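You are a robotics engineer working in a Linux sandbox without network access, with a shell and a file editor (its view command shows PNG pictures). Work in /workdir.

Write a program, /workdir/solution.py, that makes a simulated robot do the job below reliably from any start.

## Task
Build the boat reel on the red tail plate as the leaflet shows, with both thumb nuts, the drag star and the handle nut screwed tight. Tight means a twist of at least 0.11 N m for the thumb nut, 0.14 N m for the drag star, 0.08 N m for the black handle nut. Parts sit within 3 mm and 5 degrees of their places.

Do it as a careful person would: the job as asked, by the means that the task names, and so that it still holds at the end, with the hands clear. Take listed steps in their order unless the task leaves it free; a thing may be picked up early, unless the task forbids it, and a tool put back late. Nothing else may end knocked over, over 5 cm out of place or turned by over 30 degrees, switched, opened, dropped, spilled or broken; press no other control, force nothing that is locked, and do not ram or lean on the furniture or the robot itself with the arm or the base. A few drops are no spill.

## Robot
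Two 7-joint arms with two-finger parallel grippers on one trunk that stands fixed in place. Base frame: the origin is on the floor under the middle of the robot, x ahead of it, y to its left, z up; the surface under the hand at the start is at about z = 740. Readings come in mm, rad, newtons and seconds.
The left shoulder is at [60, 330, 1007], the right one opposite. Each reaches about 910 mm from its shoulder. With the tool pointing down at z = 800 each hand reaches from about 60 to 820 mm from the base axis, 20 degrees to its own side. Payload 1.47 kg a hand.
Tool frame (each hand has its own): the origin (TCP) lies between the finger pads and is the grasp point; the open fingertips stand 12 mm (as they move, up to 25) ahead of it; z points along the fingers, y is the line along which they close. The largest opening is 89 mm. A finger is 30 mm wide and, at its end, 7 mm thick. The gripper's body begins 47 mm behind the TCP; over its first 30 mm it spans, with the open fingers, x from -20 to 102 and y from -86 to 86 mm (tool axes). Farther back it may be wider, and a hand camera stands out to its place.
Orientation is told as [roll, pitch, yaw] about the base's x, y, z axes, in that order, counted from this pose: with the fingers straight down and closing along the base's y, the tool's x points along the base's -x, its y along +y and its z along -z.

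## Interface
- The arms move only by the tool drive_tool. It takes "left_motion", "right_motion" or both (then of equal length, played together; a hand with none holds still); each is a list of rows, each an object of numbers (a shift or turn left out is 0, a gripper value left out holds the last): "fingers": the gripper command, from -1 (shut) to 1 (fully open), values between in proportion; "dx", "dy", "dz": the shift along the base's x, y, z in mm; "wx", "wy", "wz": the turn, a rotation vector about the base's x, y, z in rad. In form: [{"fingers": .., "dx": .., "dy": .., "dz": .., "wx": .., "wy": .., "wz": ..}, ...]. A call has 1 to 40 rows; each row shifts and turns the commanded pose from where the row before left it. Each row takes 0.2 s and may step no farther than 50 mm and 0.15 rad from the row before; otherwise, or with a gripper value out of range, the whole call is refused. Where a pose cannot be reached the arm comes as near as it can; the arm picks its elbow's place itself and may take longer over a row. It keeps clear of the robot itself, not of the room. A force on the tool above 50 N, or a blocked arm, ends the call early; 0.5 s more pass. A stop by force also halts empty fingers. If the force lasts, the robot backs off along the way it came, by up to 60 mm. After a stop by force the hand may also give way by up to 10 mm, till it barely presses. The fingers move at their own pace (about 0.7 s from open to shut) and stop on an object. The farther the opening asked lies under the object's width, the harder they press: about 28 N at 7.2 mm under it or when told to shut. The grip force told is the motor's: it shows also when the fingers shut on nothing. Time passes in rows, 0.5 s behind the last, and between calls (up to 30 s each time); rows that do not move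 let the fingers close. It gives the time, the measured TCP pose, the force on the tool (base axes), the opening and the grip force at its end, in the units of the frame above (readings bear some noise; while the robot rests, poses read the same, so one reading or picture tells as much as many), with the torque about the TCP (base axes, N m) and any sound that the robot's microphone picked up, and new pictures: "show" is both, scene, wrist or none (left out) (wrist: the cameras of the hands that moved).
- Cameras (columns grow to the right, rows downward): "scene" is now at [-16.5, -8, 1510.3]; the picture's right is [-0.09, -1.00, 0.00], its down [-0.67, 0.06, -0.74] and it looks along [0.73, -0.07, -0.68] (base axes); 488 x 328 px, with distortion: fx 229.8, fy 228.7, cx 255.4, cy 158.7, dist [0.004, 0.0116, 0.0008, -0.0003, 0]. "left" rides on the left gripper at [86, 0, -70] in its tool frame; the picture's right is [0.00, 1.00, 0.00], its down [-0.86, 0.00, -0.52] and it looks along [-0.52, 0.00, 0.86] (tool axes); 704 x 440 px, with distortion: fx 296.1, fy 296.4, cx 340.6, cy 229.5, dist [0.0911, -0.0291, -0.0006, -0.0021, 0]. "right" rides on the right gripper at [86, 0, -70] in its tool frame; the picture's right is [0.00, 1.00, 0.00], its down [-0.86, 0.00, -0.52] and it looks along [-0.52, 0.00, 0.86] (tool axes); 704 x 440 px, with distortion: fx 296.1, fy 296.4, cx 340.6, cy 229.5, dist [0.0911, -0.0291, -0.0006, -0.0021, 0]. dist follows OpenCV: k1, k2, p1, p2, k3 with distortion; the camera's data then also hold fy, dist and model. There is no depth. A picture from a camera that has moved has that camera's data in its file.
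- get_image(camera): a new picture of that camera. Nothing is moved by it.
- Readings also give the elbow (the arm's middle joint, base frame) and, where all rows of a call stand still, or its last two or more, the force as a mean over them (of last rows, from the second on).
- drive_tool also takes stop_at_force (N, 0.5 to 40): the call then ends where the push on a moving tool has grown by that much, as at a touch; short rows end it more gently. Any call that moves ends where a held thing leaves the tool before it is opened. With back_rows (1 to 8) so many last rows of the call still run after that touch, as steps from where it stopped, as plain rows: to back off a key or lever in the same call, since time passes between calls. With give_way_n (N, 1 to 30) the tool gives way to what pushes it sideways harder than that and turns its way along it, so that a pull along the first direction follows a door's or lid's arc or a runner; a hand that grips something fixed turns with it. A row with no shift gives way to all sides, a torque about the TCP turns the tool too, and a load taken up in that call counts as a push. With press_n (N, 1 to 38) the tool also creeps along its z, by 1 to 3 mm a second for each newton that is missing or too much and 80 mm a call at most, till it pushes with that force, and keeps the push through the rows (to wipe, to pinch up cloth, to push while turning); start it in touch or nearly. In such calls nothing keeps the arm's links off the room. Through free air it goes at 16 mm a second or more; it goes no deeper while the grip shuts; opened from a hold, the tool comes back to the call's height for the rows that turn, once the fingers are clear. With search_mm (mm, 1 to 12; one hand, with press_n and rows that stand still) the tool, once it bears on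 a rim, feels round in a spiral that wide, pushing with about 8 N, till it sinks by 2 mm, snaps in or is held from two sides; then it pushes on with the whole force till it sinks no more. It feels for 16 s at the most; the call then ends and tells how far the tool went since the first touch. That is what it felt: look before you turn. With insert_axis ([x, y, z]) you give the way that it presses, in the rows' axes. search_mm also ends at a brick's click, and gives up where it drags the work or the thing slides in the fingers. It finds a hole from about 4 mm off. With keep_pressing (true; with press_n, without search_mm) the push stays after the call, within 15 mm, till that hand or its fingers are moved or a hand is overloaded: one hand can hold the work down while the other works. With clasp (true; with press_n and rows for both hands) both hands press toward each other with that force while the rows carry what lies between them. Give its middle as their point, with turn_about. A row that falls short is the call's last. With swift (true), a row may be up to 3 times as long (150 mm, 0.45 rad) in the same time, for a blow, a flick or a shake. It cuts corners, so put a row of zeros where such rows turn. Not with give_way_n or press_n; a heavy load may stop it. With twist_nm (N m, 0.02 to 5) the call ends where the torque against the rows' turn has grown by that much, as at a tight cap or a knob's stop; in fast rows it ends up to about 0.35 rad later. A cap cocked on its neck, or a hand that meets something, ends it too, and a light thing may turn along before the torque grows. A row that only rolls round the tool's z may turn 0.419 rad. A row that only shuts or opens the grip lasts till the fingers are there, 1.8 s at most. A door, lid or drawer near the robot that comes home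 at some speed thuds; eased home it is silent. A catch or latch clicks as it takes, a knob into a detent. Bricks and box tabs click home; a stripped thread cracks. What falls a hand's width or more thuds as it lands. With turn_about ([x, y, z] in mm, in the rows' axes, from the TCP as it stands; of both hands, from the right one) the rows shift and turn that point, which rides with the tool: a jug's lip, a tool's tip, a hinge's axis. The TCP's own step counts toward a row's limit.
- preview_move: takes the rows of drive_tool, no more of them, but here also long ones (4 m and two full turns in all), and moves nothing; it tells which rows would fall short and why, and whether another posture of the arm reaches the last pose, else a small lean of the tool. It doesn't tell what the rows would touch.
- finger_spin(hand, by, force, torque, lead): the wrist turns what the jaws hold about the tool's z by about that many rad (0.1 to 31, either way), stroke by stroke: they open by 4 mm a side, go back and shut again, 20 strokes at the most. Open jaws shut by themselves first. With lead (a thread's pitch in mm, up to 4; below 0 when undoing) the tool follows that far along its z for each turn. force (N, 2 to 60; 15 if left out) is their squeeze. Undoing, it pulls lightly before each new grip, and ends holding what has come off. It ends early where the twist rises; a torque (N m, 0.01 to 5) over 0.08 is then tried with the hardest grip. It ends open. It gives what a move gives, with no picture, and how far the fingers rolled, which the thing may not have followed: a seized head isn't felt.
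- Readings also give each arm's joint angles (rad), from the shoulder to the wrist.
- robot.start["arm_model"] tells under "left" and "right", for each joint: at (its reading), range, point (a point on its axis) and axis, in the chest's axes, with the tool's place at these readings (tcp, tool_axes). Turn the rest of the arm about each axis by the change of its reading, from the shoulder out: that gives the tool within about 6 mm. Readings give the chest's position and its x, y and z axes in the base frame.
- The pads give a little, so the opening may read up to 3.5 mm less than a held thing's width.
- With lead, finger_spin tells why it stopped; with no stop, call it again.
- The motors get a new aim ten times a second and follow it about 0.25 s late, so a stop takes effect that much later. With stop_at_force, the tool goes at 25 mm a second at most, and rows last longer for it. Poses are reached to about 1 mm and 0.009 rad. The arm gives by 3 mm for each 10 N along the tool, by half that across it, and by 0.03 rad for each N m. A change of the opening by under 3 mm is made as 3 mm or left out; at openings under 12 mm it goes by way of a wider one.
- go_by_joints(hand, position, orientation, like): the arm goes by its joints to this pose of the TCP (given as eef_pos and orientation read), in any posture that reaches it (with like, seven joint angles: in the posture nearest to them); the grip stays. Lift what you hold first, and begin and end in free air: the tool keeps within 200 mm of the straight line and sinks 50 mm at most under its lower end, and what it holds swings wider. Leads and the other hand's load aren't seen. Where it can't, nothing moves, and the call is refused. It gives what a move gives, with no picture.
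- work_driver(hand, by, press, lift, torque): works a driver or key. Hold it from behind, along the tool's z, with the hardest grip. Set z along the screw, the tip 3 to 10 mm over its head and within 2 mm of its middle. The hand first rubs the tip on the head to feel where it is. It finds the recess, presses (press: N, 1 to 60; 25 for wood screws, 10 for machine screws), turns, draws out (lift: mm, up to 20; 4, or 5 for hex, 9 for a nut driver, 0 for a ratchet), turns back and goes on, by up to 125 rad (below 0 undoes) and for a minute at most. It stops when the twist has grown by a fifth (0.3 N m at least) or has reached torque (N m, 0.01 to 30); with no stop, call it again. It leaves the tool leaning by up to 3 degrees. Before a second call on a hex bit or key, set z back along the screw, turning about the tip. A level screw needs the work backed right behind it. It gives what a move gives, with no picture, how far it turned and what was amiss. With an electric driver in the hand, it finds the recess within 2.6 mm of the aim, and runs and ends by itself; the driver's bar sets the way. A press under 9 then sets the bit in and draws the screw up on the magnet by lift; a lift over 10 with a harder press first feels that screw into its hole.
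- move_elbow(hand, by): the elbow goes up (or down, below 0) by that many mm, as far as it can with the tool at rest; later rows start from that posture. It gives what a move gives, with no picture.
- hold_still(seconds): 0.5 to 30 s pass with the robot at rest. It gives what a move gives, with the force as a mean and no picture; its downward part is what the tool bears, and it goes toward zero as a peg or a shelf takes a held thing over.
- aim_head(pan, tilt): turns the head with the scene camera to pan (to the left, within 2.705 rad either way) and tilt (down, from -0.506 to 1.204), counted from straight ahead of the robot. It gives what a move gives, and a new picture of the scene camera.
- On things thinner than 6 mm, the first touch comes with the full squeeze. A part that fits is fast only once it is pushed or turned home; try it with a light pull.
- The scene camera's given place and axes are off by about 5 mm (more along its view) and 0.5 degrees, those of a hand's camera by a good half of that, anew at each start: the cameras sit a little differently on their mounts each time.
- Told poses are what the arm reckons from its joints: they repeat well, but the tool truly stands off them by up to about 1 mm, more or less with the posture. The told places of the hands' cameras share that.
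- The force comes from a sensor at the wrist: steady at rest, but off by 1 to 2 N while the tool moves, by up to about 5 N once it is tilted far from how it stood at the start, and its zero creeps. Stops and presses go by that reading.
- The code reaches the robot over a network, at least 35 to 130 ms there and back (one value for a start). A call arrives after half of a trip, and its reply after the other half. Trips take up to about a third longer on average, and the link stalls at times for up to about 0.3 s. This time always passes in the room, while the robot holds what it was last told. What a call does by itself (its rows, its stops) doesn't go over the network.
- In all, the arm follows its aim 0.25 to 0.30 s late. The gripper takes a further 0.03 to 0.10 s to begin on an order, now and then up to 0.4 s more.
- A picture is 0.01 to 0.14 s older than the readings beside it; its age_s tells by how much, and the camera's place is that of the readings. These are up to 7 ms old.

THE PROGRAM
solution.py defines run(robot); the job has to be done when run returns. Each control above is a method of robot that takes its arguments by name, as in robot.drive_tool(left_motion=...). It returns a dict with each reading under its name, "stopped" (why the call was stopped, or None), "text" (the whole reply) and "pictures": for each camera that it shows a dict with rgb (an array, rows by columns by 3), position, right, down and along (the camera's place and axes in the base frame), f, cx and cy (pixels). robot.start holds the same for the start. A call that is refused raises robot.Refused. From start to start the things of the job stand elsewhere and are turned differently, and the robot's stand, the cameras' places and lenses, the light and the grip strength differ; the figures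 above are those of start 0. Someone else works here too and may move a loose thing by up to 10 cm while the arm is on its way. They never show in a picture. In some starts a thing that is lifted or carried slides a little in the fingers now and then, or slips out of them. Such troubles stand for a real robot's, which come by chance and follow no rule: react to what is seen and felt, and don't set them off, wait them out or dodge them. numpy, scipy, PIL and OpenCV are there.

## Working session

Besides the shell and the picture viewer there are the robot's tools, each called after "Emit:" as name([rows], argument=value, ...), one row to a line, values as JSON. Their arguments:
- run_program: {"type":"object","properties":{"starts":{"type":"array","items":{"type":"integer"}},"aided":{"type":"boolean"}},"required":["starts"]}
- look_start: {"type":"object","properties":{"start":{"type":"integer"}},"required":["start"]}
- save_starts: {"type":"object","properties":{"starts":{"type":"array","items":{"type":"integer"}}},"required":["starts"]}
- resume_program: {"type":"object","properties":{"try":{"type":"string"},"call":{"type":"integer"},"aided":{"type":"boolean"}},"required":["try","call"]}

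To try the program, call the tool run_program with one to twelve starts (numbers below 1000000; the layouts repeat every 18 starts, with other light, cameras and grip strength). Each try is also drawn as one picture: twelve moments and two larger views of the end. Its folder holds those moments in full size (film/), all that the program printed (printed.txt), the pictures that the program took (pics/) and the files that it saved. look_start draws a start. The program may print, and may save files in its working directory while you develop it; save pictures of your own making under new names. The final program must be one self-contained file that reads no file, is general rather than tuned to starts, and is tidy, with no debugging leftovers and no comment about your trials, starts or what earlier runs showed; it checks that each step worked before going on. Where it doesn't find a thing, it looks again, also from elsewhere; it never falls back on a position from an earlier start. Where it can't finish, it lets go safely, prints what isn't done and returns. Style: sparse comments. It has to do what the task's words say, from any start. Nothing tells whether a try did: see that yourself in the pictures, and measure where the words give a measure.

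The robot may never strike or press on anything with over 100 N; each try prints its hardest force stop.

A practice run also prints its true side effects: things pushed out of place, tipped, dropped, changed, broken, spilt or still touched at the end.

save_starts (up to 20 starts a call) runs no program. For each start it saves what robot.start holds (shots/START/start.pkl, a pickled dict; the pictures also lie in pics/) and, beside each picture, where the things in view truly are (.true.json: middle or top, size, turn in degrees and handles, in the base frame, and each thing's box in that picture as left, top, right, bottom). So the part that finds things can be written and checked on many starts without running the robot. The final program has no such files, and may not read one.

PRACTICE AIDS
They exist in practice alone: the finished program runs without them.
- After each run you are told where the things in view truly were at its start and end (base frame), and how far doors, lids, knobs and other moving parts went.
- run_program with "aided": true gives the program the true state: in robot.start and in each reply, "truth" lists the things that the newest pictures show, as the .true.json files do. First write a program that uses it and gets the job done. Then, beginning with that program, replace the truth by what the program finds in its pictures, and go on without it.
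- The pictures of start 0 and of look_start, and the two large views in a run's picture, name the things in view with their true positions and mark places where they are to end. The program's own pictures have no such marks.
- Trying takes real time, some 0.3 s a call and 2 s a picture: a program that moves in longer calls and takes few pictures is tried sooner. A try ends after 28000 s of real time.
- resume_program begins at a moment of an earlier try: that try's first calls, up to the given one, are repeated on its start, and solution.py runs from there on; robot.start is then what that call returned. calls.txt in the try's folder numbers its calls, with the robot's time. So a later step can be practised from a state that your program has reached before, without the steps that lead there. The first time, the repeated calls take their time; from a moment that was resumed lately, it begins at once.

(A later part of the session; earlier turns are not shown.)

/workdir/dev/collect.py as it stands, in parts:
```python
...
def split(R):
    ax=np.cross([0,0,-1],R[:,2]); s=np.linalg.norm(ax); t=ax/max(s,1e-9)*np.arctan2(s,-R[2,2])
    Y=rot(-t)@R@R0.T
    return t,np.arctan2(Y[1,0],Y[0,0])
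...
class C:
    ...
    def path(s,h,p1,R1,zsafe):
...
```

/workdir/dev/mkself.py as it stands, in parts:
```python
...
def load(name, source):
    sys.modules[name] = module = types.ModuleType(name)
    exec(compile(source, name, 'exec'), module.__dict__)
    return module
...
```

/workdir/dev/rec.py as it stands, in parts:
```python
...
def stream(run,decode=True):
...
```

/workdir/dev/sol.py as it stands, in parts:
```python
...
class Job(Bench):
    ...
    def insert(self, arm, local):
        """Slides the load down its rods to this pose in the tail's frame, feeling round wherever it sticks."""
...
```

```bash
cd /workdir; ls runs/022_start57 | head -30; ls runs | tail -20; cat /tmp/cum.py; cat dev/rec.py; cat dev/mk.sh; cat dev/ns.sh dev/lg.sh; cat dev/phys.py | head -80
```

```text
calls.txt
ck113.pkl
ck127.pkl
ck142.pkl
ck159.pkl
ck25.pkl
ck267.pkl
ck39.pkl
ck472.pkl
ck55.pkl
ck647.pkl
ck69.pkl
ck758.pkl
ck771.pkl
ck86.pkl
ck99.pkl
film
film.png
log.pkl
log.txt
pics
printed.txt
solution.py
019_start31
019_start33
019_start34
019_start43
019_start44
020_start31
021_start10
021_start28
022_start54
022_start55
022_start56
022_start57
022_start58
022_start59
022_start61
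022_start63
022_start68
022_start71
023_start34
023_start59
import sys,glob; sys.path.insert(0,'/workdir/dev')
from rec import stream
import numpy as np
for d in sorted(glob.glob('/workdir/runs/019_*')):
    S=stream(d.split('/')[-1],False); J=None
    for side in (39,-39):
        out=[]; cum=None; lastH=None
        for tag,r in S:
            tr=r.get('truth') or []
            tp=[t for t in tr if t['name']=='tail plate']
            if tp: J=np.array(tp[0]['centre'][:2])+[0,6]; ty=tp[0]['yaw']+90
            if J is None or 'call' not in r: continue
            ns=[t for t in tr if t['name']=='thumb nut' and np.linalg.norm(np.array(t['centre'][:2])-J-[side,0])<4 and t['foot_top_z'][0]<841]
            n,name,kw=r['call']
            if not ns: continue
            t=ns[0]
            hs=[h for h in('left','right') if h+'_motion' in kw]
            cmd=sum(row.get('wz',0) for h in hs for row in kw[h+'_motion'])*57.3 if hs and r[hs[0]+'_gripper_force']>5 and tag=='thumb_nut' else 0
            if hs and r['stopped'] and cmd: cmd=np.degrees(r[hs[0]+'_orientation'][2]-lastH[hs[0]]); cmd=(cmd-30)%360-330 if abs(cmd)>1 else 0
            if cum is None: cum=0; last=t['yaw']; out.append('z%d'%t['foot_top_z'][0])
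            dy=t['yaw']-last; dy=cmd+(dy-cmd+180)%360-180; cum+=dy; last=t['yaw']
            if 'twist_nm' in kw and (r['stopped'] or cum<-2100) and tag=='thumb_nut' and hs and np.linalg.norm(np.array(r[hs[0]+'_eef_pos'][:2])-t['centre'][:2])<15: out.append('%.2f%s:%d'%(kw['twist_nm'],'S' if r['stopped'] else '',round(cum-ty)))
            lastH={h:r[h+'_orientation'][2] for h in('left','right')}
        print(d[-2:],side,*out,'end',cum and round(cum))
"""Dev-only wrapper: logs every call (arguments, reply, pictures) to log.pkl as a stream."""
import pickle, cv2, numpy as np, time
class Rec:
    def __init__(s,robot,n0=0):
        s._r=robot; s.start=robot.start; s.Refused=robot.Refused; s.n=n0; s.tag=''
        s._f=open('log.pkl','wb'); s._t=open('log.txt','w'); s._keep('start',{},robot.start)
    def note(s,*a): print(*a,file=s._t,flush=True)
    def _keep(s,name,kw,r):
        r=dict(r); r['pictures']={c:{**p,'rgb':cv2.imencode('.png',p['rgb'])[1]} for c,p in r.get('pictures',{}).items()}
        r['call']=(s.n,name,kw); pickle.dump((s.tag,r),s._f); s._f.flush()
        if name=='start' or 't' not in r: return
        hs=[h for h in('left','right') if h+'_motion' in kw or kw.get('hand')==h]
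        o={k:v for k,v in kw.items() if 'motion' not in k and k not in('show','hand')}
        x=[l for l in r['text'].split('\n') if l and not l.startswith(('t:','left_','right_','chest','head','left joints','right joints'))]
        f=lambda v,d:' '.join('%.*f'%(d,a) for a in v)
        s.note(s.n,'%.1f'%r['t'],s.tag,'' if name=='drive_tool' else name,o or '',*['%s[%s|%s] F[%s] M[%s] w%.1f g%.0f'%(h[0],f(r[h+'_eef_pos'],1),f(r[h+'_orientation'],3),f(r[h+'_wrist_force'],1),f(r[h+'_wrist_torque'],2),r[h+'_gripper_width'],r[h+'_gripper_force']) for h in hs],x or '')
    def __getattr__(s,name):
        fn=getattr(s._r,name)
        def call(**kw):
            r=fn(**kw); s.n+=1; s._keep(name,kw,r); return r
        return call
def stream(run,decode=True):
    out=[]
    with open(f'/workdir/runs/{run}/log.pkl','rb') as f:
        while True:
            try: t,r=pickle.load(f)
            except (EOFError,pickle.UnpicklingError): break
            if decode:
                for p in r['pictures'].values(): p['rgb']=cv2.imdecode(p['rgb'],1)
            out.append((t,r))
    return out
#!/bin/bash
# mk.sh [args for wrap.main]
cd /workdir; python3 dev/build.py; python3 -m pyflakes dev/sol.py 2>/dev/null
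printf "import sys; sys.path.insert(0,'/workdir/dev')\nimport wrap\ndef run(robot): wrap.main(robot,%s)\n" "$1" > solution.py
#!/bin/bash
# ns.sh run [width] : the notes only
grep '^#' /workdir/runs/$1/log.txt | cut -c3-${2:-170}
#!/bin/bash
# lg.sh run from to : compact log
sed -n "${2:-1},${3:-9999}p" /workdir/runs/$1/log.txt | sed -E "s/\{'swift': True\}/sw/; s/'stop_at_force'/saf/; s/\"stopped in row ([0-9]+) \((left|right) hand\): the force on the tool changed.*/STOP\1/; s/'size': \[[^]]*\], //; s/'(name|centre|foot_top_z)': //g; s/-?0\.00[0-9]/0/g; s/the (left|right) tool went since the first touch/went/" | cut -c1-${4:-200}
import numpy as np, cv2
from collect import rot,rz,ori,split,wrist,campose,R0,Rot
from rec import Rec
class P:
    def __init__(s,robot,n0=0):
        s.robot=Rec(robot,n0); s.r=robot.start; s.aim={h:s.pose(h) for h in('left','right')}; s.T={}
    def pose(s,h): return np.array(s.r[h+'_eef_pos']), Rot.from_euler('xyz',s.r[h+'_orientation']).as_matrix()@R0
    def drive(s,h,poses,w=None,**kw):
        p0,Ra=s.aim[h]; rows=[]
        for p,R in poses:
            rows.append(dict(zip(['dx','dy','dz','wx','wy','wz'],map(float,[*(p-p0),*Rot.from_matrix(R@Ra.T).as_rotvec()])))); p0,Ra=p,R
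        if w is not None: rows[0]['fingers']=float(np.clip(w/44.4-1,-1,1))
        s.r=r=s.robot.drive_tool(**{h+'_motion':rows},**kw); p,R=s.pose(h)
        if r['stopped'] or 'press_n' in kw: s.aim[h]=(p,R)
        elif kw.get('swift'):
            w=Rot.from_matrix(R@Ra.T).as_rotvec(); k=1 if np.linalg.norm(p-p0)>1 or np.linalg.norm(w)>0.007 else 0.3
            s.aim[h]=(p0+k*(p-p0),rot(k*w)@Ra)
        else: s.aim[h]=(p0,Ra)
        return r
    def travel(s,h,p1,R1,zsafe=0,w=None,step=50,**kw):
        p1=np.array(p1,float); p0,Ra=s.aim[h]; t0,y0=split(Ra); t1,y1=split(R1)
        j=s.r[h+'_joint angles'][6]; psi=np.pi+(j if h=='left' else -j)
        m=wrist(h,p0,Ra)[1]; m+=2*np.pi*round((psi-m)/2/np.pi)
        dy=y1-y0; dy+=2*np.pi*round((wrist(h,p1,R1)[1]-m-dy)/2/np.pi)
        a=p0.copy(); b=p1.copy(); a[2]=max(a[2],zsafe); b[2]=max(b[2],zsafe); P=[]
        def seg(pa,pb,ta,tb,ya,yb):
            n=int(np.ceil(max(np.linalg.norm(pb-pa)/step,(np.linalg.norm(tb-ta)+abs(yb-ya))/0.3,1e-3)))
            for u in np.arange(1,n+1)/n: P.append((pa+(pb-pa)*u,rot(ta+(tb-ta)*u)@rz(ya+(yb-ya)*u)@R0))
        if a[2]>p0[2]: seg(p0,a,t0,t0,y0,y0); P.append(P[-1])
        seg(a,b,t0,t1,y0,y0+dy)
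        if b[2]>p1[2]: P.append(P[-1]); seg(b,p1,t1,t1,y1,y1)
        r=s.drive(h,P+P[-1:],w,swift=True,**kw)
        if not r['stopped'] and np.linalg.norm(s.aim[h][0]-p1)>0.5: r=s.drive(h,[(p1,R1)]*2,swift=True,**kw)
        return r
    def dz(s,h,z,step=10,w=None,xy=None,**kw):
        p,R=s.aim[h]; q=np.array([*(p[:2] if xy is None else xy),z]); n=int(np.ceil(np.linalg.norm(q-p)/step+1e-6))
        return s.drive(h,[(p+(q-p)*u/n,R) for u in range(1,n+1)],w,**kw)
    def grip(s,h,w,**kw): return s.drive(h,[s.aim[h]],w,**kw)
    def find(s,name,near):
        c=[t for t in s.r['truth'] if name in t['name']]
        return min(c,key=lambda t:np.linalg.norm(np.array(t['centre'][:2])-near)) if c else None
    def park(s,h): s.travel(h,*campose([380,420 if h=='left' else -420,1040],np.pi,-0.3),900,w=89)
def tip(w): return np.interp(w,[0,13,21.4,34.3,43.9,56.1,66.7,77.9,88.8],[24.3,25,25,24.5,23.6,21.8,19.4,16.2,12.3])
J=np.array([590,-50.])
def pick(s,h,name,near,off,zg,width,gyaw,sym):
    s.robot.tag=name.replace(' ','_')
    for k in range(5):
        s.travel(h,[*near,880],ori(np.pi,0),935,w=89,show='wrist'); t=s.find(name,near)
        y=np.radians(t['yaw']+90) if not sym else 0; c=np.array(t['centre'][:2])+(rz(y)@[*off,0])[:2]; zb=t['foot_top_z'][0]
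        R=ori(gyaw+y,0); z=zb+zg+tip(width)
        s.travel(h,[*c,t['foot_top_z'][1]+45],R,0,w=min(89,width+16),show='wrist')
        s.dz(h,z,stop_at_force=6); s.grip(h,0); dzz=s.pose(h)[0][2]-zb
        if not s.dz(h,z+25,5,show='wrist')['stopped']: return dzz
        s.grip(h,width+16); near=t['centre'][:2]
def put(s,h,name,near,off,zg,width,target,ztop,zrel,gyaw,sym,err=(0,0),release=True):
    dzz=pick(s,h,name,near,off,zg,width,gyaw,sym)
    R=ori(gyaw,0); xy=J+target+err
    s.travel(h,[*xy,ztop+dzz+6],R,max(ztop,842)+dzz+30,show='wrist'); s.robot.note('TRUE',s.find(name,J))
    r=s.dz(h,ztop+dzz-(8 if release else 3),1.5,stop_at_force=5)
    if not release: return dzz
    if r['stopped']: r=s.dz(h,ztop+dzz-8,1,stop_at_force=8)
    if r['stopped']: s.drive(h,[s.aim[h]]*2,press_n=8,search_mm=4,show='wrist')
    for k in range(2):
        if s.pose(h)[0][2]>zrel+dzz+2: r=s.dz(h,zrel+dzz,4,stop_at_force=6)
    s.grip(h,width+8,show='wrist'); s.dz(h,935,20,show='wrist'); s.robot.note('TRUE',s.find(name,J+target))
def run(robot):
    s=P(robot); pi=np.pi
    s.park('left'); s.park('right')
    put(s,'left','spool',[443,51],(0,0),34,58,(0,0),828,766,pi+np.radians(-59),1)
    put(s,'left','foot',[622,140],(0,-3.1),34,46.6,(0,35),817,766,pi/2,0)
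    put(s,'left','pillar',[473,296],(0,0),30,12,(-39,0),842,780,pi,1)
    put(s,'left','pillar',[498,349],(0,0),30,12,(39,0),842,780,pi,1,err=(1.5,0))
    put(s,'left','bridge',[656,270],(0,-22),12,7.5,(0,-22),842,810,pi/2,0)
    put(s,'left','pinion',[429,125],(0,0),2,13.4,(0,0),828,813,pi/2,1)
    put(s,'left','main gear',[666,404],(0,0),1.5,32,(0,-22),879,813,pi/2,1)
    s.park('left')
    put(s,'right','washer',[542,-190],(0,0),-2,27,(0,-22),879,825,-pi/2,1)
    put(s,'right','spacer',[693,-330],(0,0),8,13,(0,-22),879,824,-pi/2,1)
    put(s,'right','cover',[635,-199],(0,-22),23,24,(0,-22),879,813,-pi/2,0)
    dzz=put(s,'right','thumb nut',[560,-346],(0,0),2,18,(-39,0),842,0,pi,1,release=False)
```

```bash
cd /workdir; cat runs/022_start57/printed.txt | head -20
```

```text
The thumb nut bears 0.14 N m.
The thumb nut bears 0.13 N m.
The drag star bears 0.24 N m.
The handle nut bears 0.20 N m.
The reel is built.
```

```bash
cd /workdir; python3 /tmp/cum.py; cat /tmp/ex.py; cat runs/023_start59/solution.py | head -80
```

```text
19 39 z839 0.12:-2120 0.12:-2125 0.12S:-2202 0.12S:-2202 0.15S:-2204 end -2205
19 -39 z839 0.12:-2121 0.12:-2126 0.12S:-2142 0.12S:-2145 0.15S:-2148 end -2149
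24 39 z839 0.12:-2119 0.12:-2125 0.12S:-2235 0.12S:-2240 0.15S:-2244 end -2245
24 -39 z839 0.12:-2121 0.12:-2126 0.12S:-2192 0.12S:-2199 0.15S:-2204 end -2205
28 39 z839 0.12:-2119 0.12:-2125 0.12S:-2188 0.12S:-2194 0.15S:-2203 0.15S:-2216 end -2216
28 -39 z839 0.12:-2122 0.12:-2126 0.12S:-2135 0.12S:-2135 0.15S:-2145 0.15S:-2148 end -2148
29 39 z839 0.12:-2123 0.12:-2129 0.12S:-2198 0.12S:-2199 0.15S:-2202 end -2201
29 -39 z839 0.12:-2122 0.12:-2128 0.12S:-2135 0.15S:-2156 0.15S:-2157 end -2157
30 39 z839 0.12:-2120 0.12:-2126 0.12S:-2176 0.12S:-2180 0.15S:-2184 end -2185
30 -39 z840 0.12:-2121 0.12:-2127 0.12S:-2182 0.12S:-2188 0.15S:-2194 end -2194
31 39 z839 0.12:-2124 0.12:-2130 0.12S:-2192 0.12S:-2195 0.15S:-2209 end -2210
31 -39 z839 0.12:-2116 0.12:-2122 0.12S:-2156 0.12S:-2158 0.15S:-2163 end -2164
33 39 z839 0.12:-2122 0.12:-2127 0.12S:-2194 0.12S:-2203 0.15S:-2213 end -2213
33 -39 z840 0.12:-2120 0.12:-2125 0.12S:-2132 0.15S:-2139 end -2139
34 39 z839 0.12:-2119 0.12:-2125 0.12S:-2197 0.12S:-2198 0.15S:-2209 0.15S:-2212 end -2213
34 -39 z839 0.12:-2122 0.12:-2128 0.12S:-2164 0.12S:-2166 0.15S:-2172 0.15S:-2173 end -2174
43 39 z839 0.12:-2121 0.12:-2127 0.12S:-2202 0.12S:-2208 0.15S:-2222 0.15S:-2224 end -2225
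43 -39 z839 0.12:-2122 0.12:-2127 0.12S:-2133 0.15S:-2143 end -2144
44 39 z839 0.12:-2121 0.12:-2127 0.12S:-2176 0.12S:-2178 0.15S:-2183 end -2182
44 -39 z839 0.12:-2120 0.12:-2126 0.12S:-2150 0.12S:-2153 0.15S:-2156 end -2156
import sys,re
for d in sys.argv[1:]:
    print('==',d); last=None; o=''
    for l in open('runs/%s/exp.txt'%d):
        m=re.match(r'(.*?) t\d+ h([\d.]+) z([\d.]+) n(-?\d+) \S+ M(\S+) F (\[.*?\]) w(\S+) g(\d+)(.*)',l)
        if not m: print(l.strip()); continue
        tag=m[1].strip()
        if tag=='run' and not m[9].strip(): continue
        if tag.endswith('open'): o+=' open %d'%(int(m[4])%1000-1000); continue
        if tag!=last: print(o); o=tag+': '; last=tag
        o+=' %d/%d'%(int(m[4])%1000-1000,round(100*float(m[5])))+('S' if 'stop' in m[9].lower() or 'twist' in m[9] else '')+('(g%s)'%m[8] if tag=='loose' else '')
    print(o)
import sys,os; sys.path.insert(0,'/workdir/dev')
import phys
from phys import *
def run(robot):
    n=int(os.getcwd().split('start')[-1].split('/')[0]); s=P(robot); pi=np.pi; h='right'; out=open('exp.txt','w')
    s.park('left'); s.park('right')
    J=np.array({59:(590,-50.),34:(590,100.)}[n]); near={59:[430,-191],34:[469,-94]}[n]
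    c=J+[-39,0]
    for attempt in range(3):
        dzz=pick(s,h,'thumb nut',near,(0,0),2,18,pi,1); R=ori(pi,0)
        s.travel(h,[*c,848+dzz],R,900)
        if s.r[h+'_gripper_width']>10: break
        near=s.find('thumb nut',near)['centre'][:2]
    for k in range(20):
        xy=c+0.8*np.sqrt(k)*np.array([np.cos(2.4*k),np.sin(2.4*k)])
        s.dz(h,846+dzz,2,xy=xy); s.dz(h,835+dzz,1,xy=xy,stop_at_force=3.5); t=s.find('thumb nut',c); print('peck',t['foot_top_z'],file=out)
        if t['foot_top_z'][0]<840.5: break
    c=s.pose(h)[0][:2]
    st=dict(cum=0,last=s.find('thumb nut',c)['yaw'],tail=0)
    def track():
        t=s.find('thumb nut',c); st['cum']+=(t['yaw']-st['last']+180)%360-180; st['last']=t['yaw']; tp=s.find('tail',c)
        return st['cum']-((tp['yaw']+90) if tp else 0)
    def show(tag):
        a=track(); r=s.r; t=s.find('thumb nut',c)
        x=[l for l in r['text'].split('\n') if l and not l.startswith(('t:','left_','right_','chest','head','left joints','right joints'))]
        print(tag,'t%.0f'%r['t'],'h%.1f'%(np.degrees(r[h+'_orientation'][2])%360),'z%.1f'%r[h+'_eef_pos'][2],'n%d'%a,t['foot_top_z'][0],'M%.2f'%r[h+'_wrist_torque'][2],'F',r[h+'_wrist_force'],'w%.1f g%.0f'%(r[h+'_gripper_width'],r[h+'_gripper_force']),[a[:60] for a in x] or '',file=out,flush=True)
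        return a
    def back(yaw,z=861.3,off=0,roll=0,shut=True):
        s.grip(h,27); R=ori(yaw,0); R=R@rot([roll,0,0]); p=np.array([*c,z-22])-R@[off,0,22]
        s.travel(h,p,R)
        if shut: s.grip(h,0); track()
    show('start')
    turn(s,h,c,1.4,0.14,0.75); show('first')
    for k in range(16):
        back(pi+2.2,863 if k<5 else 862)
        r=turn(s,h,c,3.0,0.28 if k<11 else 0.1,0.75,twist_nm=0.07,swift=True); a=show('run')
        if r['stopped']: break
    def loosen():
        for k in range(3):
            back(pi-0.6); a=track()
            if a>ref: return
            turn(s,h,c,-np.radians(min(ref-a+6,90)),0.14); a=show('  loosen')
            if a>ref: return
    back(pi-0.6); turn(s,h,c,-0.7,0.14); ref=show('loose')-15
    def step():
        p,R=s.aim[h]; C=np.array([*c,0]); path=[(C+rz(-u)@(p-C),rz(-u)@R) for u in (0.04,0.08,0.08)]; s.drive(h,path)
    for k in range(2):
        back(pi+1.2)
        for i in range(20): step(); show('M0')
    back(pi-0.6)
    for i in range(14): turn(s,h,c,-0.035,0.05); show('rev')
    def trial(tag,count,act,**kw):
        loosen()
        for k in range(count): back(pi+1.2,**kw); act(k); show(tag)
        s.grip(h,27); show(tag+' open')
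    trial('M1 slow',2,lambda k:turn(s,h,c,1.8,0.05))
    trial('M2 0.14',3,lambda k:turn(s,h,c,2.0,0.14))
    trial('M3 0.4',4,lambda k:turn(s,h,c,2.0,0.4,swift=True))
    def spin(k):
        s.r=s.robot.finger_spin(hand=h,by=1.5,force=60,torque=(0.13,0.4,0.4)[k],**({'lead':0.75} if k!=1 else {})); s.aim[h]=s.pose(h)
        if 'truth' not in s.r: s.grip(h,27)
    trial('M4 spin',3,spin,shut=False)
    trial('M5 stair',5,lambda k:turn(s,h,c,1.6,0.05,twist_nm=(0.09,0.11,0.13,0.15,0.17)[k]))
    def jerk(k):
        p,R=s.aim[h]; C=np.array([*c,0]); s.drive(h,[(C+rz(-u)@(p-C),rz(-u)@R) for u in np.repeat(np.arange(1,6)*0.4,3)],swift=True)
    trial('M6 jerk',2,jerk)
    trial('M7 shut in turn',3,lambda k:turn(s,h,c,2.0,0.14,w=0),shut=False)
    trial('M8 roll',2,lambda k:turn(s,h,c,2.0,0.14),roll=0.06)
    trial('M9 deep',2,lambda k:turn(s,h,c,2.0,0.14),z=852)
    trial('M10 low',2,lambda k:turn(s,h,c,2.0,0.14),z=859.5)
    trial('M11 off10',2,lambda k:turn(s,h,c,2.0,0.14),off=10)
    trial('M12 off14',2,lambda k:turn(s,h,c,2.0,0.14),off=14)
    s.grip(h,28)
```

```bash
cd /workdir; cat > /tmp/cz.py <<'EOF'
import sys,glob,pickle; sys.path.insert(0,'/workdir/dev')
from rec import stream
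import numpy as np
OUT={}
for d in sorted(glob.glob('/workdir/runs/019_*'))+['x/023_start59','x/023_start34','x/021_start28']:
    S=stream(d.split('/')[-1],False); J=None
    for side in (39,-39):
        out=[]; cum=None; lastH=None
        for tag,r in S:
            tr=r.get('truth') or []
            tp=[t for t in tr if t['name']=='tail plate']
            if tp: J=np.array(tp[0]['centre'][:2])+[0,6]; ty=tp[0]['yaw']+90
            if J is None or 'call' not in r: continue
            ns=[t for t in tr if t['name']=='thumb nut' and np.linalg.norm(np.array(t['centre'][:2])-J-[side,0])<4 and t['foot_top_z'][0]<841]
            n,name,kw=r['call']
            if not ns: continue
            t=ns[0]
            hs=[h for h in('left','right') if h+'_motion' in kw]
            cmd=sum(row.get('wz',0) for h in hs for row in kw[h+'_motion'])*57.3 if hs and r[hs[0]+'_gripper_force']>5 and tag=='thumb_nut' else 0
            if hs and r['stopped'] and cmd: cmd=np.degrees(r[hs[0]+'_orientation'][2]-lastH[hs[0]]); cmd=(cmd-30)%360-330 if abs(cmd)>1 else 0
            if cum is not None and cum<-2050: cmd=0
            if cum is None: cum=0; last=t['yaw']; first=t
            dy=t['yaw']-last; dy=cmd+(dy-cmd+180)%360-180; cum+=dy; last=t['yaw']
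            out.append((n,-(cum-ty),*t['foot_top_z'],t['centre'][2],r[hs[0]+'_gripper_force'] if hs else -1, tag=='thumb_nut'))
            lastH={h:r[h+'_orientation'][2] for h in('left','right')}
        if out: OUT[d[-11:],side]=np.array(out,float)
print(first)
pickle.dump(OUT,open('/tmp/cz.pkl','wb'))
for k in list(OUT)[:2]+list(OUT)[-1:]:
    a=OUT[k]; print(k); s=''; last=None
    for r in a:
        key=tuple(r[1:5])
        if key!=last: s+=' %d:%d/%d/%d'%(r[1],r[2]-830,r[3]-840,r[4]-835)
        last=key
    print(s[:1500])
EOF
python3 /tmp/cz.py
```

```text
{'name': 'thumb nut', 'centre': [551.0, -50.0, 844.0], 'size': [18.0, 18.0, 10.0], 'yaw': -78.0, 'tilt': 0, 'foot_top_z': [839.0, 849.0]}
('019_start19', 39)
 0:9/8/9 0:10/9/10 1:9/9/9 91:9/8/8 91:9/9/9 211:8/8/8 211:9/8/8 329:9/8/8 329:8/8/8 450:8/8/8 449:8/7/7 449:8/7/8 570:7/7/7 689:7/7/7 810:7/7/7 810:7/6/7 809:7/6/7 929:7/6/6 1049:6/6/6 1169:6/6/6 1288:6/6/6 1288:6/5/6 1409:6/5/6 1409:6/5/5 1528:6/5/5 1528:5/5/5 1648:5/5/5 1647:5/5/5 1766:5/5/5 1766:5/4/5 1886:5/4/4 2006:4/4/4 2120:4/4/4 2125:4/4/4 2202:4/3/4 2201:4/3/4 2204:4/3/4 2204:4/4/4 2205:4/4/4 2205:4/3/4 2204:4/3/4 2205:4/3/4 2204:4/3/4 2204:4/4/4 2204:4/3/4 2204:4/4/4 2204:4/3/4 2205:4/3/4 2204:4/3/4 2204:4/4/4 2204:4/3/4 2204:4/4/4 2204:4/3/4 2204:4/4/4 2204:4/3/4 2204:4/4/4 2204:4/3/4 2204:4/4/4 2204:4/3/4 2204:4/4/4 2204:4/3/4 2204:4/4/4 2204:4/3/4 2204:4/4/4 2204:4/3/4 2204:4/4/4 2204:4/3/4 2204:4/4/4 2204:4/3/4 2204:4/4/4 2204:4/3/4 2204:4/4/4 2204:4/3/4
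('019_start19', -39)
 -1:9/8/8 0:9/9/9 0:9/8/9 92:9/8/8 211:8/8/8 210:8/8/8 329:8/8/8 449:8/7/8 449:8/7/7 449:8/7/8 569:7/7/7 689:7/7/7 809:7/7/7 809:7/6/7 929:7/6/6 1049:7/6/6 1049:6/6/6 1169:6/6/6 1289:6/5/6 1409:6/5/5 1408:6/5/5 1528:5/5/5 1648:5/5/5 1767:5/4/5 1887:5/4/4 2007:5/4/4 2007:4/4/4 2121:4/4/4 2126:4/4/4 2142:4/4/4 2145:4/4/4 2148:4/4/4 2149:4/4/4 2148:4/4/4 2149:4/4/4 2148:4/4/4 2149:4/4/4 2149:4/3/4 2149:4/4/4 2149:4/3/4 2149:4/4/4 2149:4/3/4 2149:4/4/4 2148:4/4/4 2148:4/3/4 2148:4/4/4 2149:4/4/4 2148:4/4/4 2148:4/3/4 2148:4/4/4 2148:4/3/4 2148:4/4/4 2148:4/3/4 2148:4/4/4 2148:4/3/4 2148:4/4/4 2148:4/3/4 2148:4/4/4 2148:4/3/4 2148:4/4/4 2148:4/3/4 2148:4/4/4 2148:4/3/4 2148:4/4/4 2148:4/3/4 2148:4/4/4 2149:4/4/4 2148:4/4/4 2149:4/3/4 2148:4/4/4 2149:4/3/4 2149:4/4/4 2148:4/4/4
('021_start28', -39)
 0:9/9/9 0:9/8/9 104:9/8/8 103:9/8/8 206:8/8/8 310:8/8/8 309:8/8/8 412:8/7/8 413:8/8/8 516:8/7/7 516:8/7/8 619:8/7/7 619:7/7/7 721:7/7/7 824:7/6/7 825:7/7/7 927:7/6/7 928:7/6/6 927:7/6/7 1030:7/6/7 1031:6/6/6 1133:6/6/6 1237:6/6/6 1340:6/5/6 1442:6/5/5 1443:6/5/5 1546:5/5/5 1545:5/5/5 1546:5/5/5 1648:5/5/5 1649:5/5/5 1751:5/5/5 1751:5/4/5 1752:5/5/5 1854:5/4/4 1855:5/4/5 1957:4/4/4 1958:4/4/4 2061:4/4/4 2062:4/4/4 2144:4/4/4 2144:4/3/4 2144:4/4/4 2137:4/4/4 2129:4/4/4 2120:4/4/4 2112:4/4/4 2104:4/4/4 2096:4/4/4 2088:4/4/4 2080:4/4/4 2073:4/4/4 2065:4/4/4 2056:4/4/4 2048:4/4/4 2053:4/4/4 2059:4/4/4 2064:4/4/4 2070:4/4/4 2076:4/4/4 2081:4/4/4 2087:4/4/4 2093:4/4/4 2099:4/4/4 2104:4/4/4 2110:4/4/4 2116:4/4/4 2121:4/4/4 2127:4/4/4 2133:4/4/4 2139:4/4/4 2145:4/4/4 2150:4/3/4 2150:4/4/4 2150:4/3/4 2154:4/3/4 2155:4/3/4 2160:4/4/4 2161:4/3/4 2161:4/4/4 2161:4/3/4 2161:4/4/4 2161:4/3/4 2161:4/4/4 2161:4/3/4 2160:4/3/4 2161:4/4/4 2160:4/3/4 2161:4/4/4 2161:4/3/4 2160:4/4/4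 2161:4/3/4 2160:4/4/4 2160:5/4/5 2159:5/4/4 2158:4/4/4 2156:5/4/5 2155:5/5/5 2154:5/4/4 2152:5/5/5 2150:5/4/5 2144:5/4/5 2139:5/4/4 2133:4/4/4 2127:4/4/4 2121:4/4/4 2116:4/4/4 2110:4/4/4 2104:4/4/4 2098:4/4/4 2092:4/4/4 2087:4/4/4 2081:5/4/4 2075:4/4/4 2069:4/4/4 2064:4/4/4 2063:5/5/5 2052:5/5/5 2040:5/4/5 2029:5/5/5 2017:5/5/5 2006:5/5/5 1995:5/5/5 1984:5/5/5 1972:5/4/4 1972:4/4/4
```

```bash
cd /workdir; cat > /tmp/cz2.py <<'EOF'
import pickle,numpy as np
O=pickle.load(open('/tmp/cz.pkl','rb'))
R={}
for k,a in O.items():
    m=(a[:,5]<5)&(a[:,1]>150)&(a[:,1]<2130)
    b=a[m]; _,i=np.unique(np.round(b[:,1]/60),return_index=True); b=b[i]
    z=(b[:,2]+b[:,3]+b[:,4])/3
    p=np.polyfit(b[:,1]/360,z,1)
    z0=(z+0.8*b[:,1]/360).mean()
    e=a[(a[:,5]<5)&(abs(a[:,1]-a[:,1].max())<3)]
    print(k,len(b),p.round(3),'z0 %.2f'%z0,'end %d'%a[:,1].max(),'zend %.2f'%(z0-0.8*a[:,1].max()/360),'rest',len(e),e[:,2:5].mean(0).round(2))
    R.setdefault((k[0][:3]=='019',k[1]),[]).append((p[0],z0,z0-0.8*a[:,1].max()/360))
for k,v in R.items(): print(k,np.mean(v,0).round(3),np.std(v,0).round(3))
EOF
python3 /tmp/cz2.py
```

```text
('019_start19', 39) 17 [-7.74000e-01  8.43415e+02] z0 843.50 end 2205 zend 838.60 rest 187 [834. 843. 839.]
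('019_start19', -39) 17 [-7.74000e-01  8.43415e+02] z0 843.50 end 2149 zend 838.72 rest 137 [834. 844. 839.]
('019_start24', 39) 17 [-8.16000e-01  8.43647e+02] z0 843.60 end 2245 zend 838.61 rest 126 [834. 843. 839.]
('019_start24', -39) 17 [-8.13000e-01  8.43657e+02] z0 843.61 end 2205 zend 838.71 rest 80 [834. 844. 839.]
('019_start28', 39) 17 [-7.74000e-01  8.43415e+02] z0 843.50 end 2216 zend 838.57 rest 112 [834. 843. 839.]
('019_start28', -39) 17 [-7.74000e-01  8.43416e+02] z0 843.50 end 2148 zend 838.73 rest 66 [834. 844. 839.]
('019_start29', 39) 17 [-7.73000e-01  8.43414e+02] z0 843.50 end 2202 zend 838.61 rest 135 [834. 843. 839.]
('019_start29', -39) 17 [-7.74000e-01  8.43419e+02] z0 843.51 end 2158 zend 838.71 rest 73 [834. 843. 839.]
('019_start30', 39) 17 [-7.74000e-01  8.43416e+02] z0 843.50 end 2184 zend 838.65 rest 145 [834. 843. 839.]
('019_start30', -39) 17 [-8.15000e-01  8.43646e+02] z0 843.60 end 2194 zend 838.72 rest 96 [834. 843. 839.]
('019_start31', 39) 16 [-7.85000e-01  8.43444e+02] z0 843.49 end 2210 zend 838.58 rest 130 [834. 843. 839.]
('019_start31', -39) 17 [-8.11000e-01  8.43585e+02] z0 843.55 end 2163 zend 838.74 rest 65 [834. 844. 839.]
('019_start33', 39) 17 [-7.74000e-01  8.43418e+02] z0 843.50 end 2214 zend 838.58 rest 125 [834. 843. 839.]
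('019_start33', -39) 17 [-7.73000e-01  8.43411e+02] z0 843.50 end 2139 zend 838.74 rest 84 [834. 844. 839.]
('019_start34', 39) 17 [-7.75000e-01  8.43416e+02] z0 843.50 end 2213 zend 838.58 rest 114 [834. 843. 839.]
('019_start34', -39) 17 [-8.13000e-01  8.43621e+02] z0 843.58 end 2174 zend 838.75 rest 73 [834. 844. 839.]
('019_start43', 39) 17 [-8.01000e-01  8.43544e+02] z0 843.54 end 2225 zend 838.60 rest 127 [834. 843. 839.]
('019_start43', -39) 17 [-7.73000e-01  8.43415e+02] z0 843.50 end 2143 zend 838.74 rest 111 [834. 844. 839.]
('019_start44', 39) 17 [-7.74000e-01  8.43415e+02] z0 843.50 end 2184 zend 838.65 rest 209 [834. 843. 839.]
('019_start44', -39) 17 [-7.73000e-01  8.43411e+02] z0 843.50 end 2157 zend 838.70 rest 160 [834. 843. 839.]
('023_start59', -39) 12 [-7.890e-01  8.435e+02] z0 843.54 end 2160 zend 838.74 rest 69 [834. 843. 839.]
('023_start34', -39) 12 [-7.89000e-01  8.43505e+02] z0 843.54 end 2161 zend 838.74 rest 75 [834. 843. 839.]
('021_start28', -39) 19 [-8.01000e-01  8.43523e+02] z0 843.52 end 2161 zend 838.72 rest 9 [834. 843. 839.]
(True, 39) [-7.82000e-01  8.43512e+02  8.38602e+02] [0.014 0.031 0.025]
(True, -39) [-7.89000e-01  8.43534e+02  8.38728e+02] [0.019 0.044 0.015]
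(False, -39) [-7.93000e-01  8.43533e+02  8.38731e+02] [0.006 0.01  0.011]
```

```bash
cd /workdir; for s in 54 55 56 57 58 59 61 63 71; do echo "== $s"; dev/ns.sh 022_start$s 200 | awk '/FIT side cover/{f=1} /FIT thumb/{f=0} f' | grep -v "^INSPECT" | sed -E 's/peck //; s/ STOP//; s/REEL /R/' | cut -c1-70 | head -45 | tr '\n' '|' | cut -c1-1500; echo; done
```

```text
== 54
FIT side cover call 169|PLAN 2s side cover right  c3.1 [752 -140 801 ln15 sp613 ro1.2] [689 27|PICK True|GRIP moved -0.6 0.8 -0.0 0.0 0.0 0.0 e0.87 n152 [688.8 50.6 901.6] t0 |R[689.0 50.6 752.1] y0.1|h9.1 at -0.1 -0.4 F -0.3 0.5 0.1|h0.4 at -0.1 0.1 F -1.0 -0.2 3.5 |INSERT True h0.4|HEIGHT -0.45819805789756174 [689.0 50.6 829.1] t0 y0|

== 55
FIT side cover call 182|PLAN 1s side cover right  c0.6 [648 -243 799 ln0 sp519 ro1.2] [591 -75|PICK True|GRIP moved 0.2 -0.2 -0.0 -0.0 0.0 0.2 e0.84 n176 [590.9 -49.4 902.8] t|R[591.9 -48.6 752.6] y-0.1|h9.4 at -0.4 0.2 F -0.4 0.8 -0.7|h9.7 at -0.3 -0.2 F -0.4 1.0 -0.6|h11.0 at 0.5 -0.2 F -0.5 1.0 -0.4|h11.5 at 0.6 1.2 F -0.7 0.9 -0.1|h11.8 at -1.9 -0.5 F -0.5 0.8 0.9|h11.5 at 1.6 -1.0 F -0.9 1.0 0.1|h11.6 at 0.8 -0.9 F -0.8 1.1 0.4|h-0.3 at -0.6 -0.5 F -2.1 0.8 3.5 |INSERT True h-0.3|HEIGHT 0.09359926748959424 [591.9 -48.6 829.6] t0 y-0|

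== 56
FIT side cover call 213|PLAN 1s side cover right  c0.7 [711 -175 800 ln0 sp594 ro1.1] [641 -24|PICK True|GRIP moved 0.0 -0.0 0.0 0.0 0.0 0.1 e0.82 n176 [641.4 1.6 902.5] t0 y-|R[641.8 1.9 752.9] y-0.8|h9.0 at -0.0 -0.1 F -0.5 0.0 -0.7|h10.1 at -0.7 0.6 F -0.3 0.1 -0.8|h0.3 at -0.1 -1.0 F -2.2 -0.9 4.5 |INSERT True h0.3|HEIGHT -0.025376485794481596 [641.8 1.9 829.9] t0 y-1|

== 57
FIT side cover call 159|PLAN 2s side cover right  c3.0 [662 -426 788 ln10 sp512 ro1.1] [693 -2|PICK True|GRIP moved 0.9 0.7 0.0 0.0 0.0 -0.1 e0.82 n145 [690.9 -1.7 900.9] t0 y|R[690.3 -1.0 750.8] y-0.5|h16.1 at 1.0 -0.1 F 0.0 -0.1 1.0|h15.9 at -1.5 1.1 F 0.0 -0.1 1.0|h15.8 at 0.4 -0.1 F -0.3 0.0 1.4|h16.0 at 0.5 0.7 F -0.4 0.0 0.9|h15.8 at -2.0 0.4 F -0.1 -0.3 1.7|h15.4 at 0.6 -1.0 F 0.0 -0.1 -0.1|h15.4 at -1.0 0.3 F -0.1 -0.2 1.2|h16.2 at -0.4 -1.6 F -0.3 -0.4 1.4|h15.5 at -0.6 0.9 F -0.3 0.4 0.5|h16.2 at -1.6 -0.6 F 0.3 0.0 1.4|h15.6 at -1.0 -1.5 F -0.1 -0.1 -0.1|h15.1 at 0.5 1.3 F -0.3 0.2 1.4|h15.7 at -0.3 -2.3 F -0.1 -0.3 1.3|h15.4 at -1.1 -1.3 F 0.1 -0.1 1.4|h15.6 at -0.7 -1.6 F 0.0 -0.5 1.0|h15.5 at -0.2 -2.5 F -0.2 -0.1 1.3|h15.4 at -0.7 -1.1 F -0.3 -0.2 1.5|h15.6 at -0.7 -1.7 F -0.2 -0.3 1.6|h15.2 at 0.9 -2.6 F 0.2 0.0 1.0|h15.1 at -2.0 -0.4 F 0.0 -0.4 1.5|INSERT False h79.3|GRIP moved 1.6 0.5 0.0 -0.0 -0.0 -0.1 e0.74 n140 [448.2 0.3 779.4] t0 |PLAN 2s side cover right  c4.2 [478 15 786 ln0 sp466 ro2.2] [680 -30 8|PICK False|PLAN 2s side cover right  c3.5 [466 20 790 ln15 sp424 ro1.2] [692 -26 |PICK True|GRIP moved 0.2 1.1 0.0 0.0 0.0 0.0 e0.79 n140 [690.2 0.0 901.0] t0 y-0|R[690.1 -1.2 750.8] y-0.6|h15.2 at -0.2 0.0 F -0.1 0.0 1.2|h12.2 at -0.4 0.9 F 0.0 -0.1 0.9|h14.9 at -1.0 0.4 F -0.4 0.0 1.3|h15.6 at 0.2 -0.3 F 0.0 0.0 1.1|h0.4 at 0.5 0.2 F 3.4 -0.4 1.9 |INSERT True h0.4|HEIGHT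 0.7651185196884853 [690.1 -1.2 827.8] t0 y-1|

== 58
FIT side cover call 169|PLAN 1s side cover right  c1.6 [728 -186 799 ln0 sp608 ro0.2] [642 -20|PICK True|GRIP moved 0.8 0.2 -0.0 -0.0 -0.0 -0.1 e0.78 n181 [641.3 0.9 901.2] t0|R[642.3 -0.2 752.0] y-0.3|h14.9 at 0.4 0.1 F -0.3 -0.6 0.2|h14.8 at -0.6 0.1 F -0.2 -0.6 0.3|h14.7 at 0.0 -1.0 F -0.1 -0.8 0.1|h8.5 at 0.2 0.5 F -0.9 -1.2 -0.3|h9.1 at 0.2 1.3 F -0.5 -0.8 0.2|h9.0 at 0.7 0.1 F -0.5 -0.8 0.0|h9.0 at 0.9 1.3 F -0.5 -0.8 -0.2|h8.6 at -0.7 1.0 F -0.4 -0.8 0.1|h8.8 at 1.6 -0.4 F -0.8 -0.6 0.1|h9.2 at 1.3 1.0 F -0.6 -0.7 0.0|h0.6 at -0.0 0.1 F -2.6 -1.5 4.8 |INSERT True h0.6|HEIGHT -0.8619238799293498 [642.3 -0.2 829.0] t0 y-0|

== 59
FIT side cover call 156|PLAN 1s side cover right  c1.3 [652 -216 798 ln0 sp528 ro0.1] [589 -72|PICK True|GRIP moved 0.1 -1.0 0.0 0.0 -0.0 0.1 e0.80 n165 [588.5 -49.7 902.3] t0|R[589.2 -47.7 752.3] y0.3|h14.9 at 0.5 0.4 F -0.3 -0.1 0.7|h15.1 at -0.9 0.5 F 0.3 -0.1 1.1|h15.0 at 0.8 -0.7 F 0.4 -0.1 0.7|h14.3 at 0.7 0.4 F -0.1 -0.2 -0.6|h14.7 at -1.9 0.3 F 0.5 -0.4 0.7|h14.7 at 2.2 -0.5 F -0.2 -0.1 1.1|h14.6 at -0.1 1.6 F -0.1 0.1 0.8|h14.9 at -1.0 -1.5 F -0.2 -0.5 0.6|h11.5 at 0.4 0.4 F -0.3 0.0 -0.5|h-0.3 at 1.3 -0.2 F -0.7 -0.8 3.3 |INSERT True h-0.3|HEIGHT 0.5674123437991057 [589.2 -47.7 829.3] t0 y0|

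== 61
FIT side cover call 235|PLAN 1s side cover right  c0.5 [689 -331 799 ln0 sp555 ro0.1] [641 -12|PICK True|GRIP moved 0.5 -1.0 0.0 0.0 0.0 -0.0 e0.61 n178 [641.2 -99.9 902.7] t0|R[641.8 -98.3 752.9] y-0.6|h9.0 at -0.4 0.0 F -0.2 -0.2 0.5|h10.4 at -0.7 0.8 F 0.2 -0.3 1.1|h10.4 at 1.2 -0.9 F 0.1 -0.4 1.1|h10.5 at 0.6 0.6 F 0.2 -0.5 1.0|h7.2 at -1.0 0.1 F 0.3 -0.6 1.6|h7.7 at 1.1 -0.8 F 0.0 -0.7 0.7|h9.7 at -0.5 1.0 F -0.4 -1.3 1.2|h-1.8 at -0.7 -1.2 F 0.4 -0.3 0.7 |INSERT True h-1.8|HEIGHT -0.17371941403462188 [641.8 -98.3 829.9] t0 y-1|

== 63
FIT side cover call 184|PLAN 1s side cover right  c2.0 [754 -243 799 ln0 sp625 ro1.4] [691 -77|PICK True|GRIP moved 0.0 0.8 0.0 0.0 0.0 0.0 e0.83 n176 [691.3 -49.1 902.6] t0 y|R[691.9 -50.5 752.5] y-0.5|h-0.2 at -0.4 0.2 F 0.2 0.2 0.4|INSERT True h-0.2|HEIGHT 0.058190494808172843 [691.9 -50.5 829.5] t0 y-0|

== 71
FIT side cover call 153|PLAN 2s side cover right  c2.2 [683 -149 793 ln13 sp620 ro1.5] [590 -7|PICK True|GRIP moved -0.2 -0.3 -0.0 0.0 -0.0 0.1 e0.82 n163 [589.2 -49.9 901.0] |R[589.6 -51.6 751.2] y0.4|h1.2 at 0.6 0.6 F 0.1 0.3 0.1|INSERT True h1.2|HEIGHT 0.4565477853388984 [589.6 -51.6 828.2] t0 y0|
```

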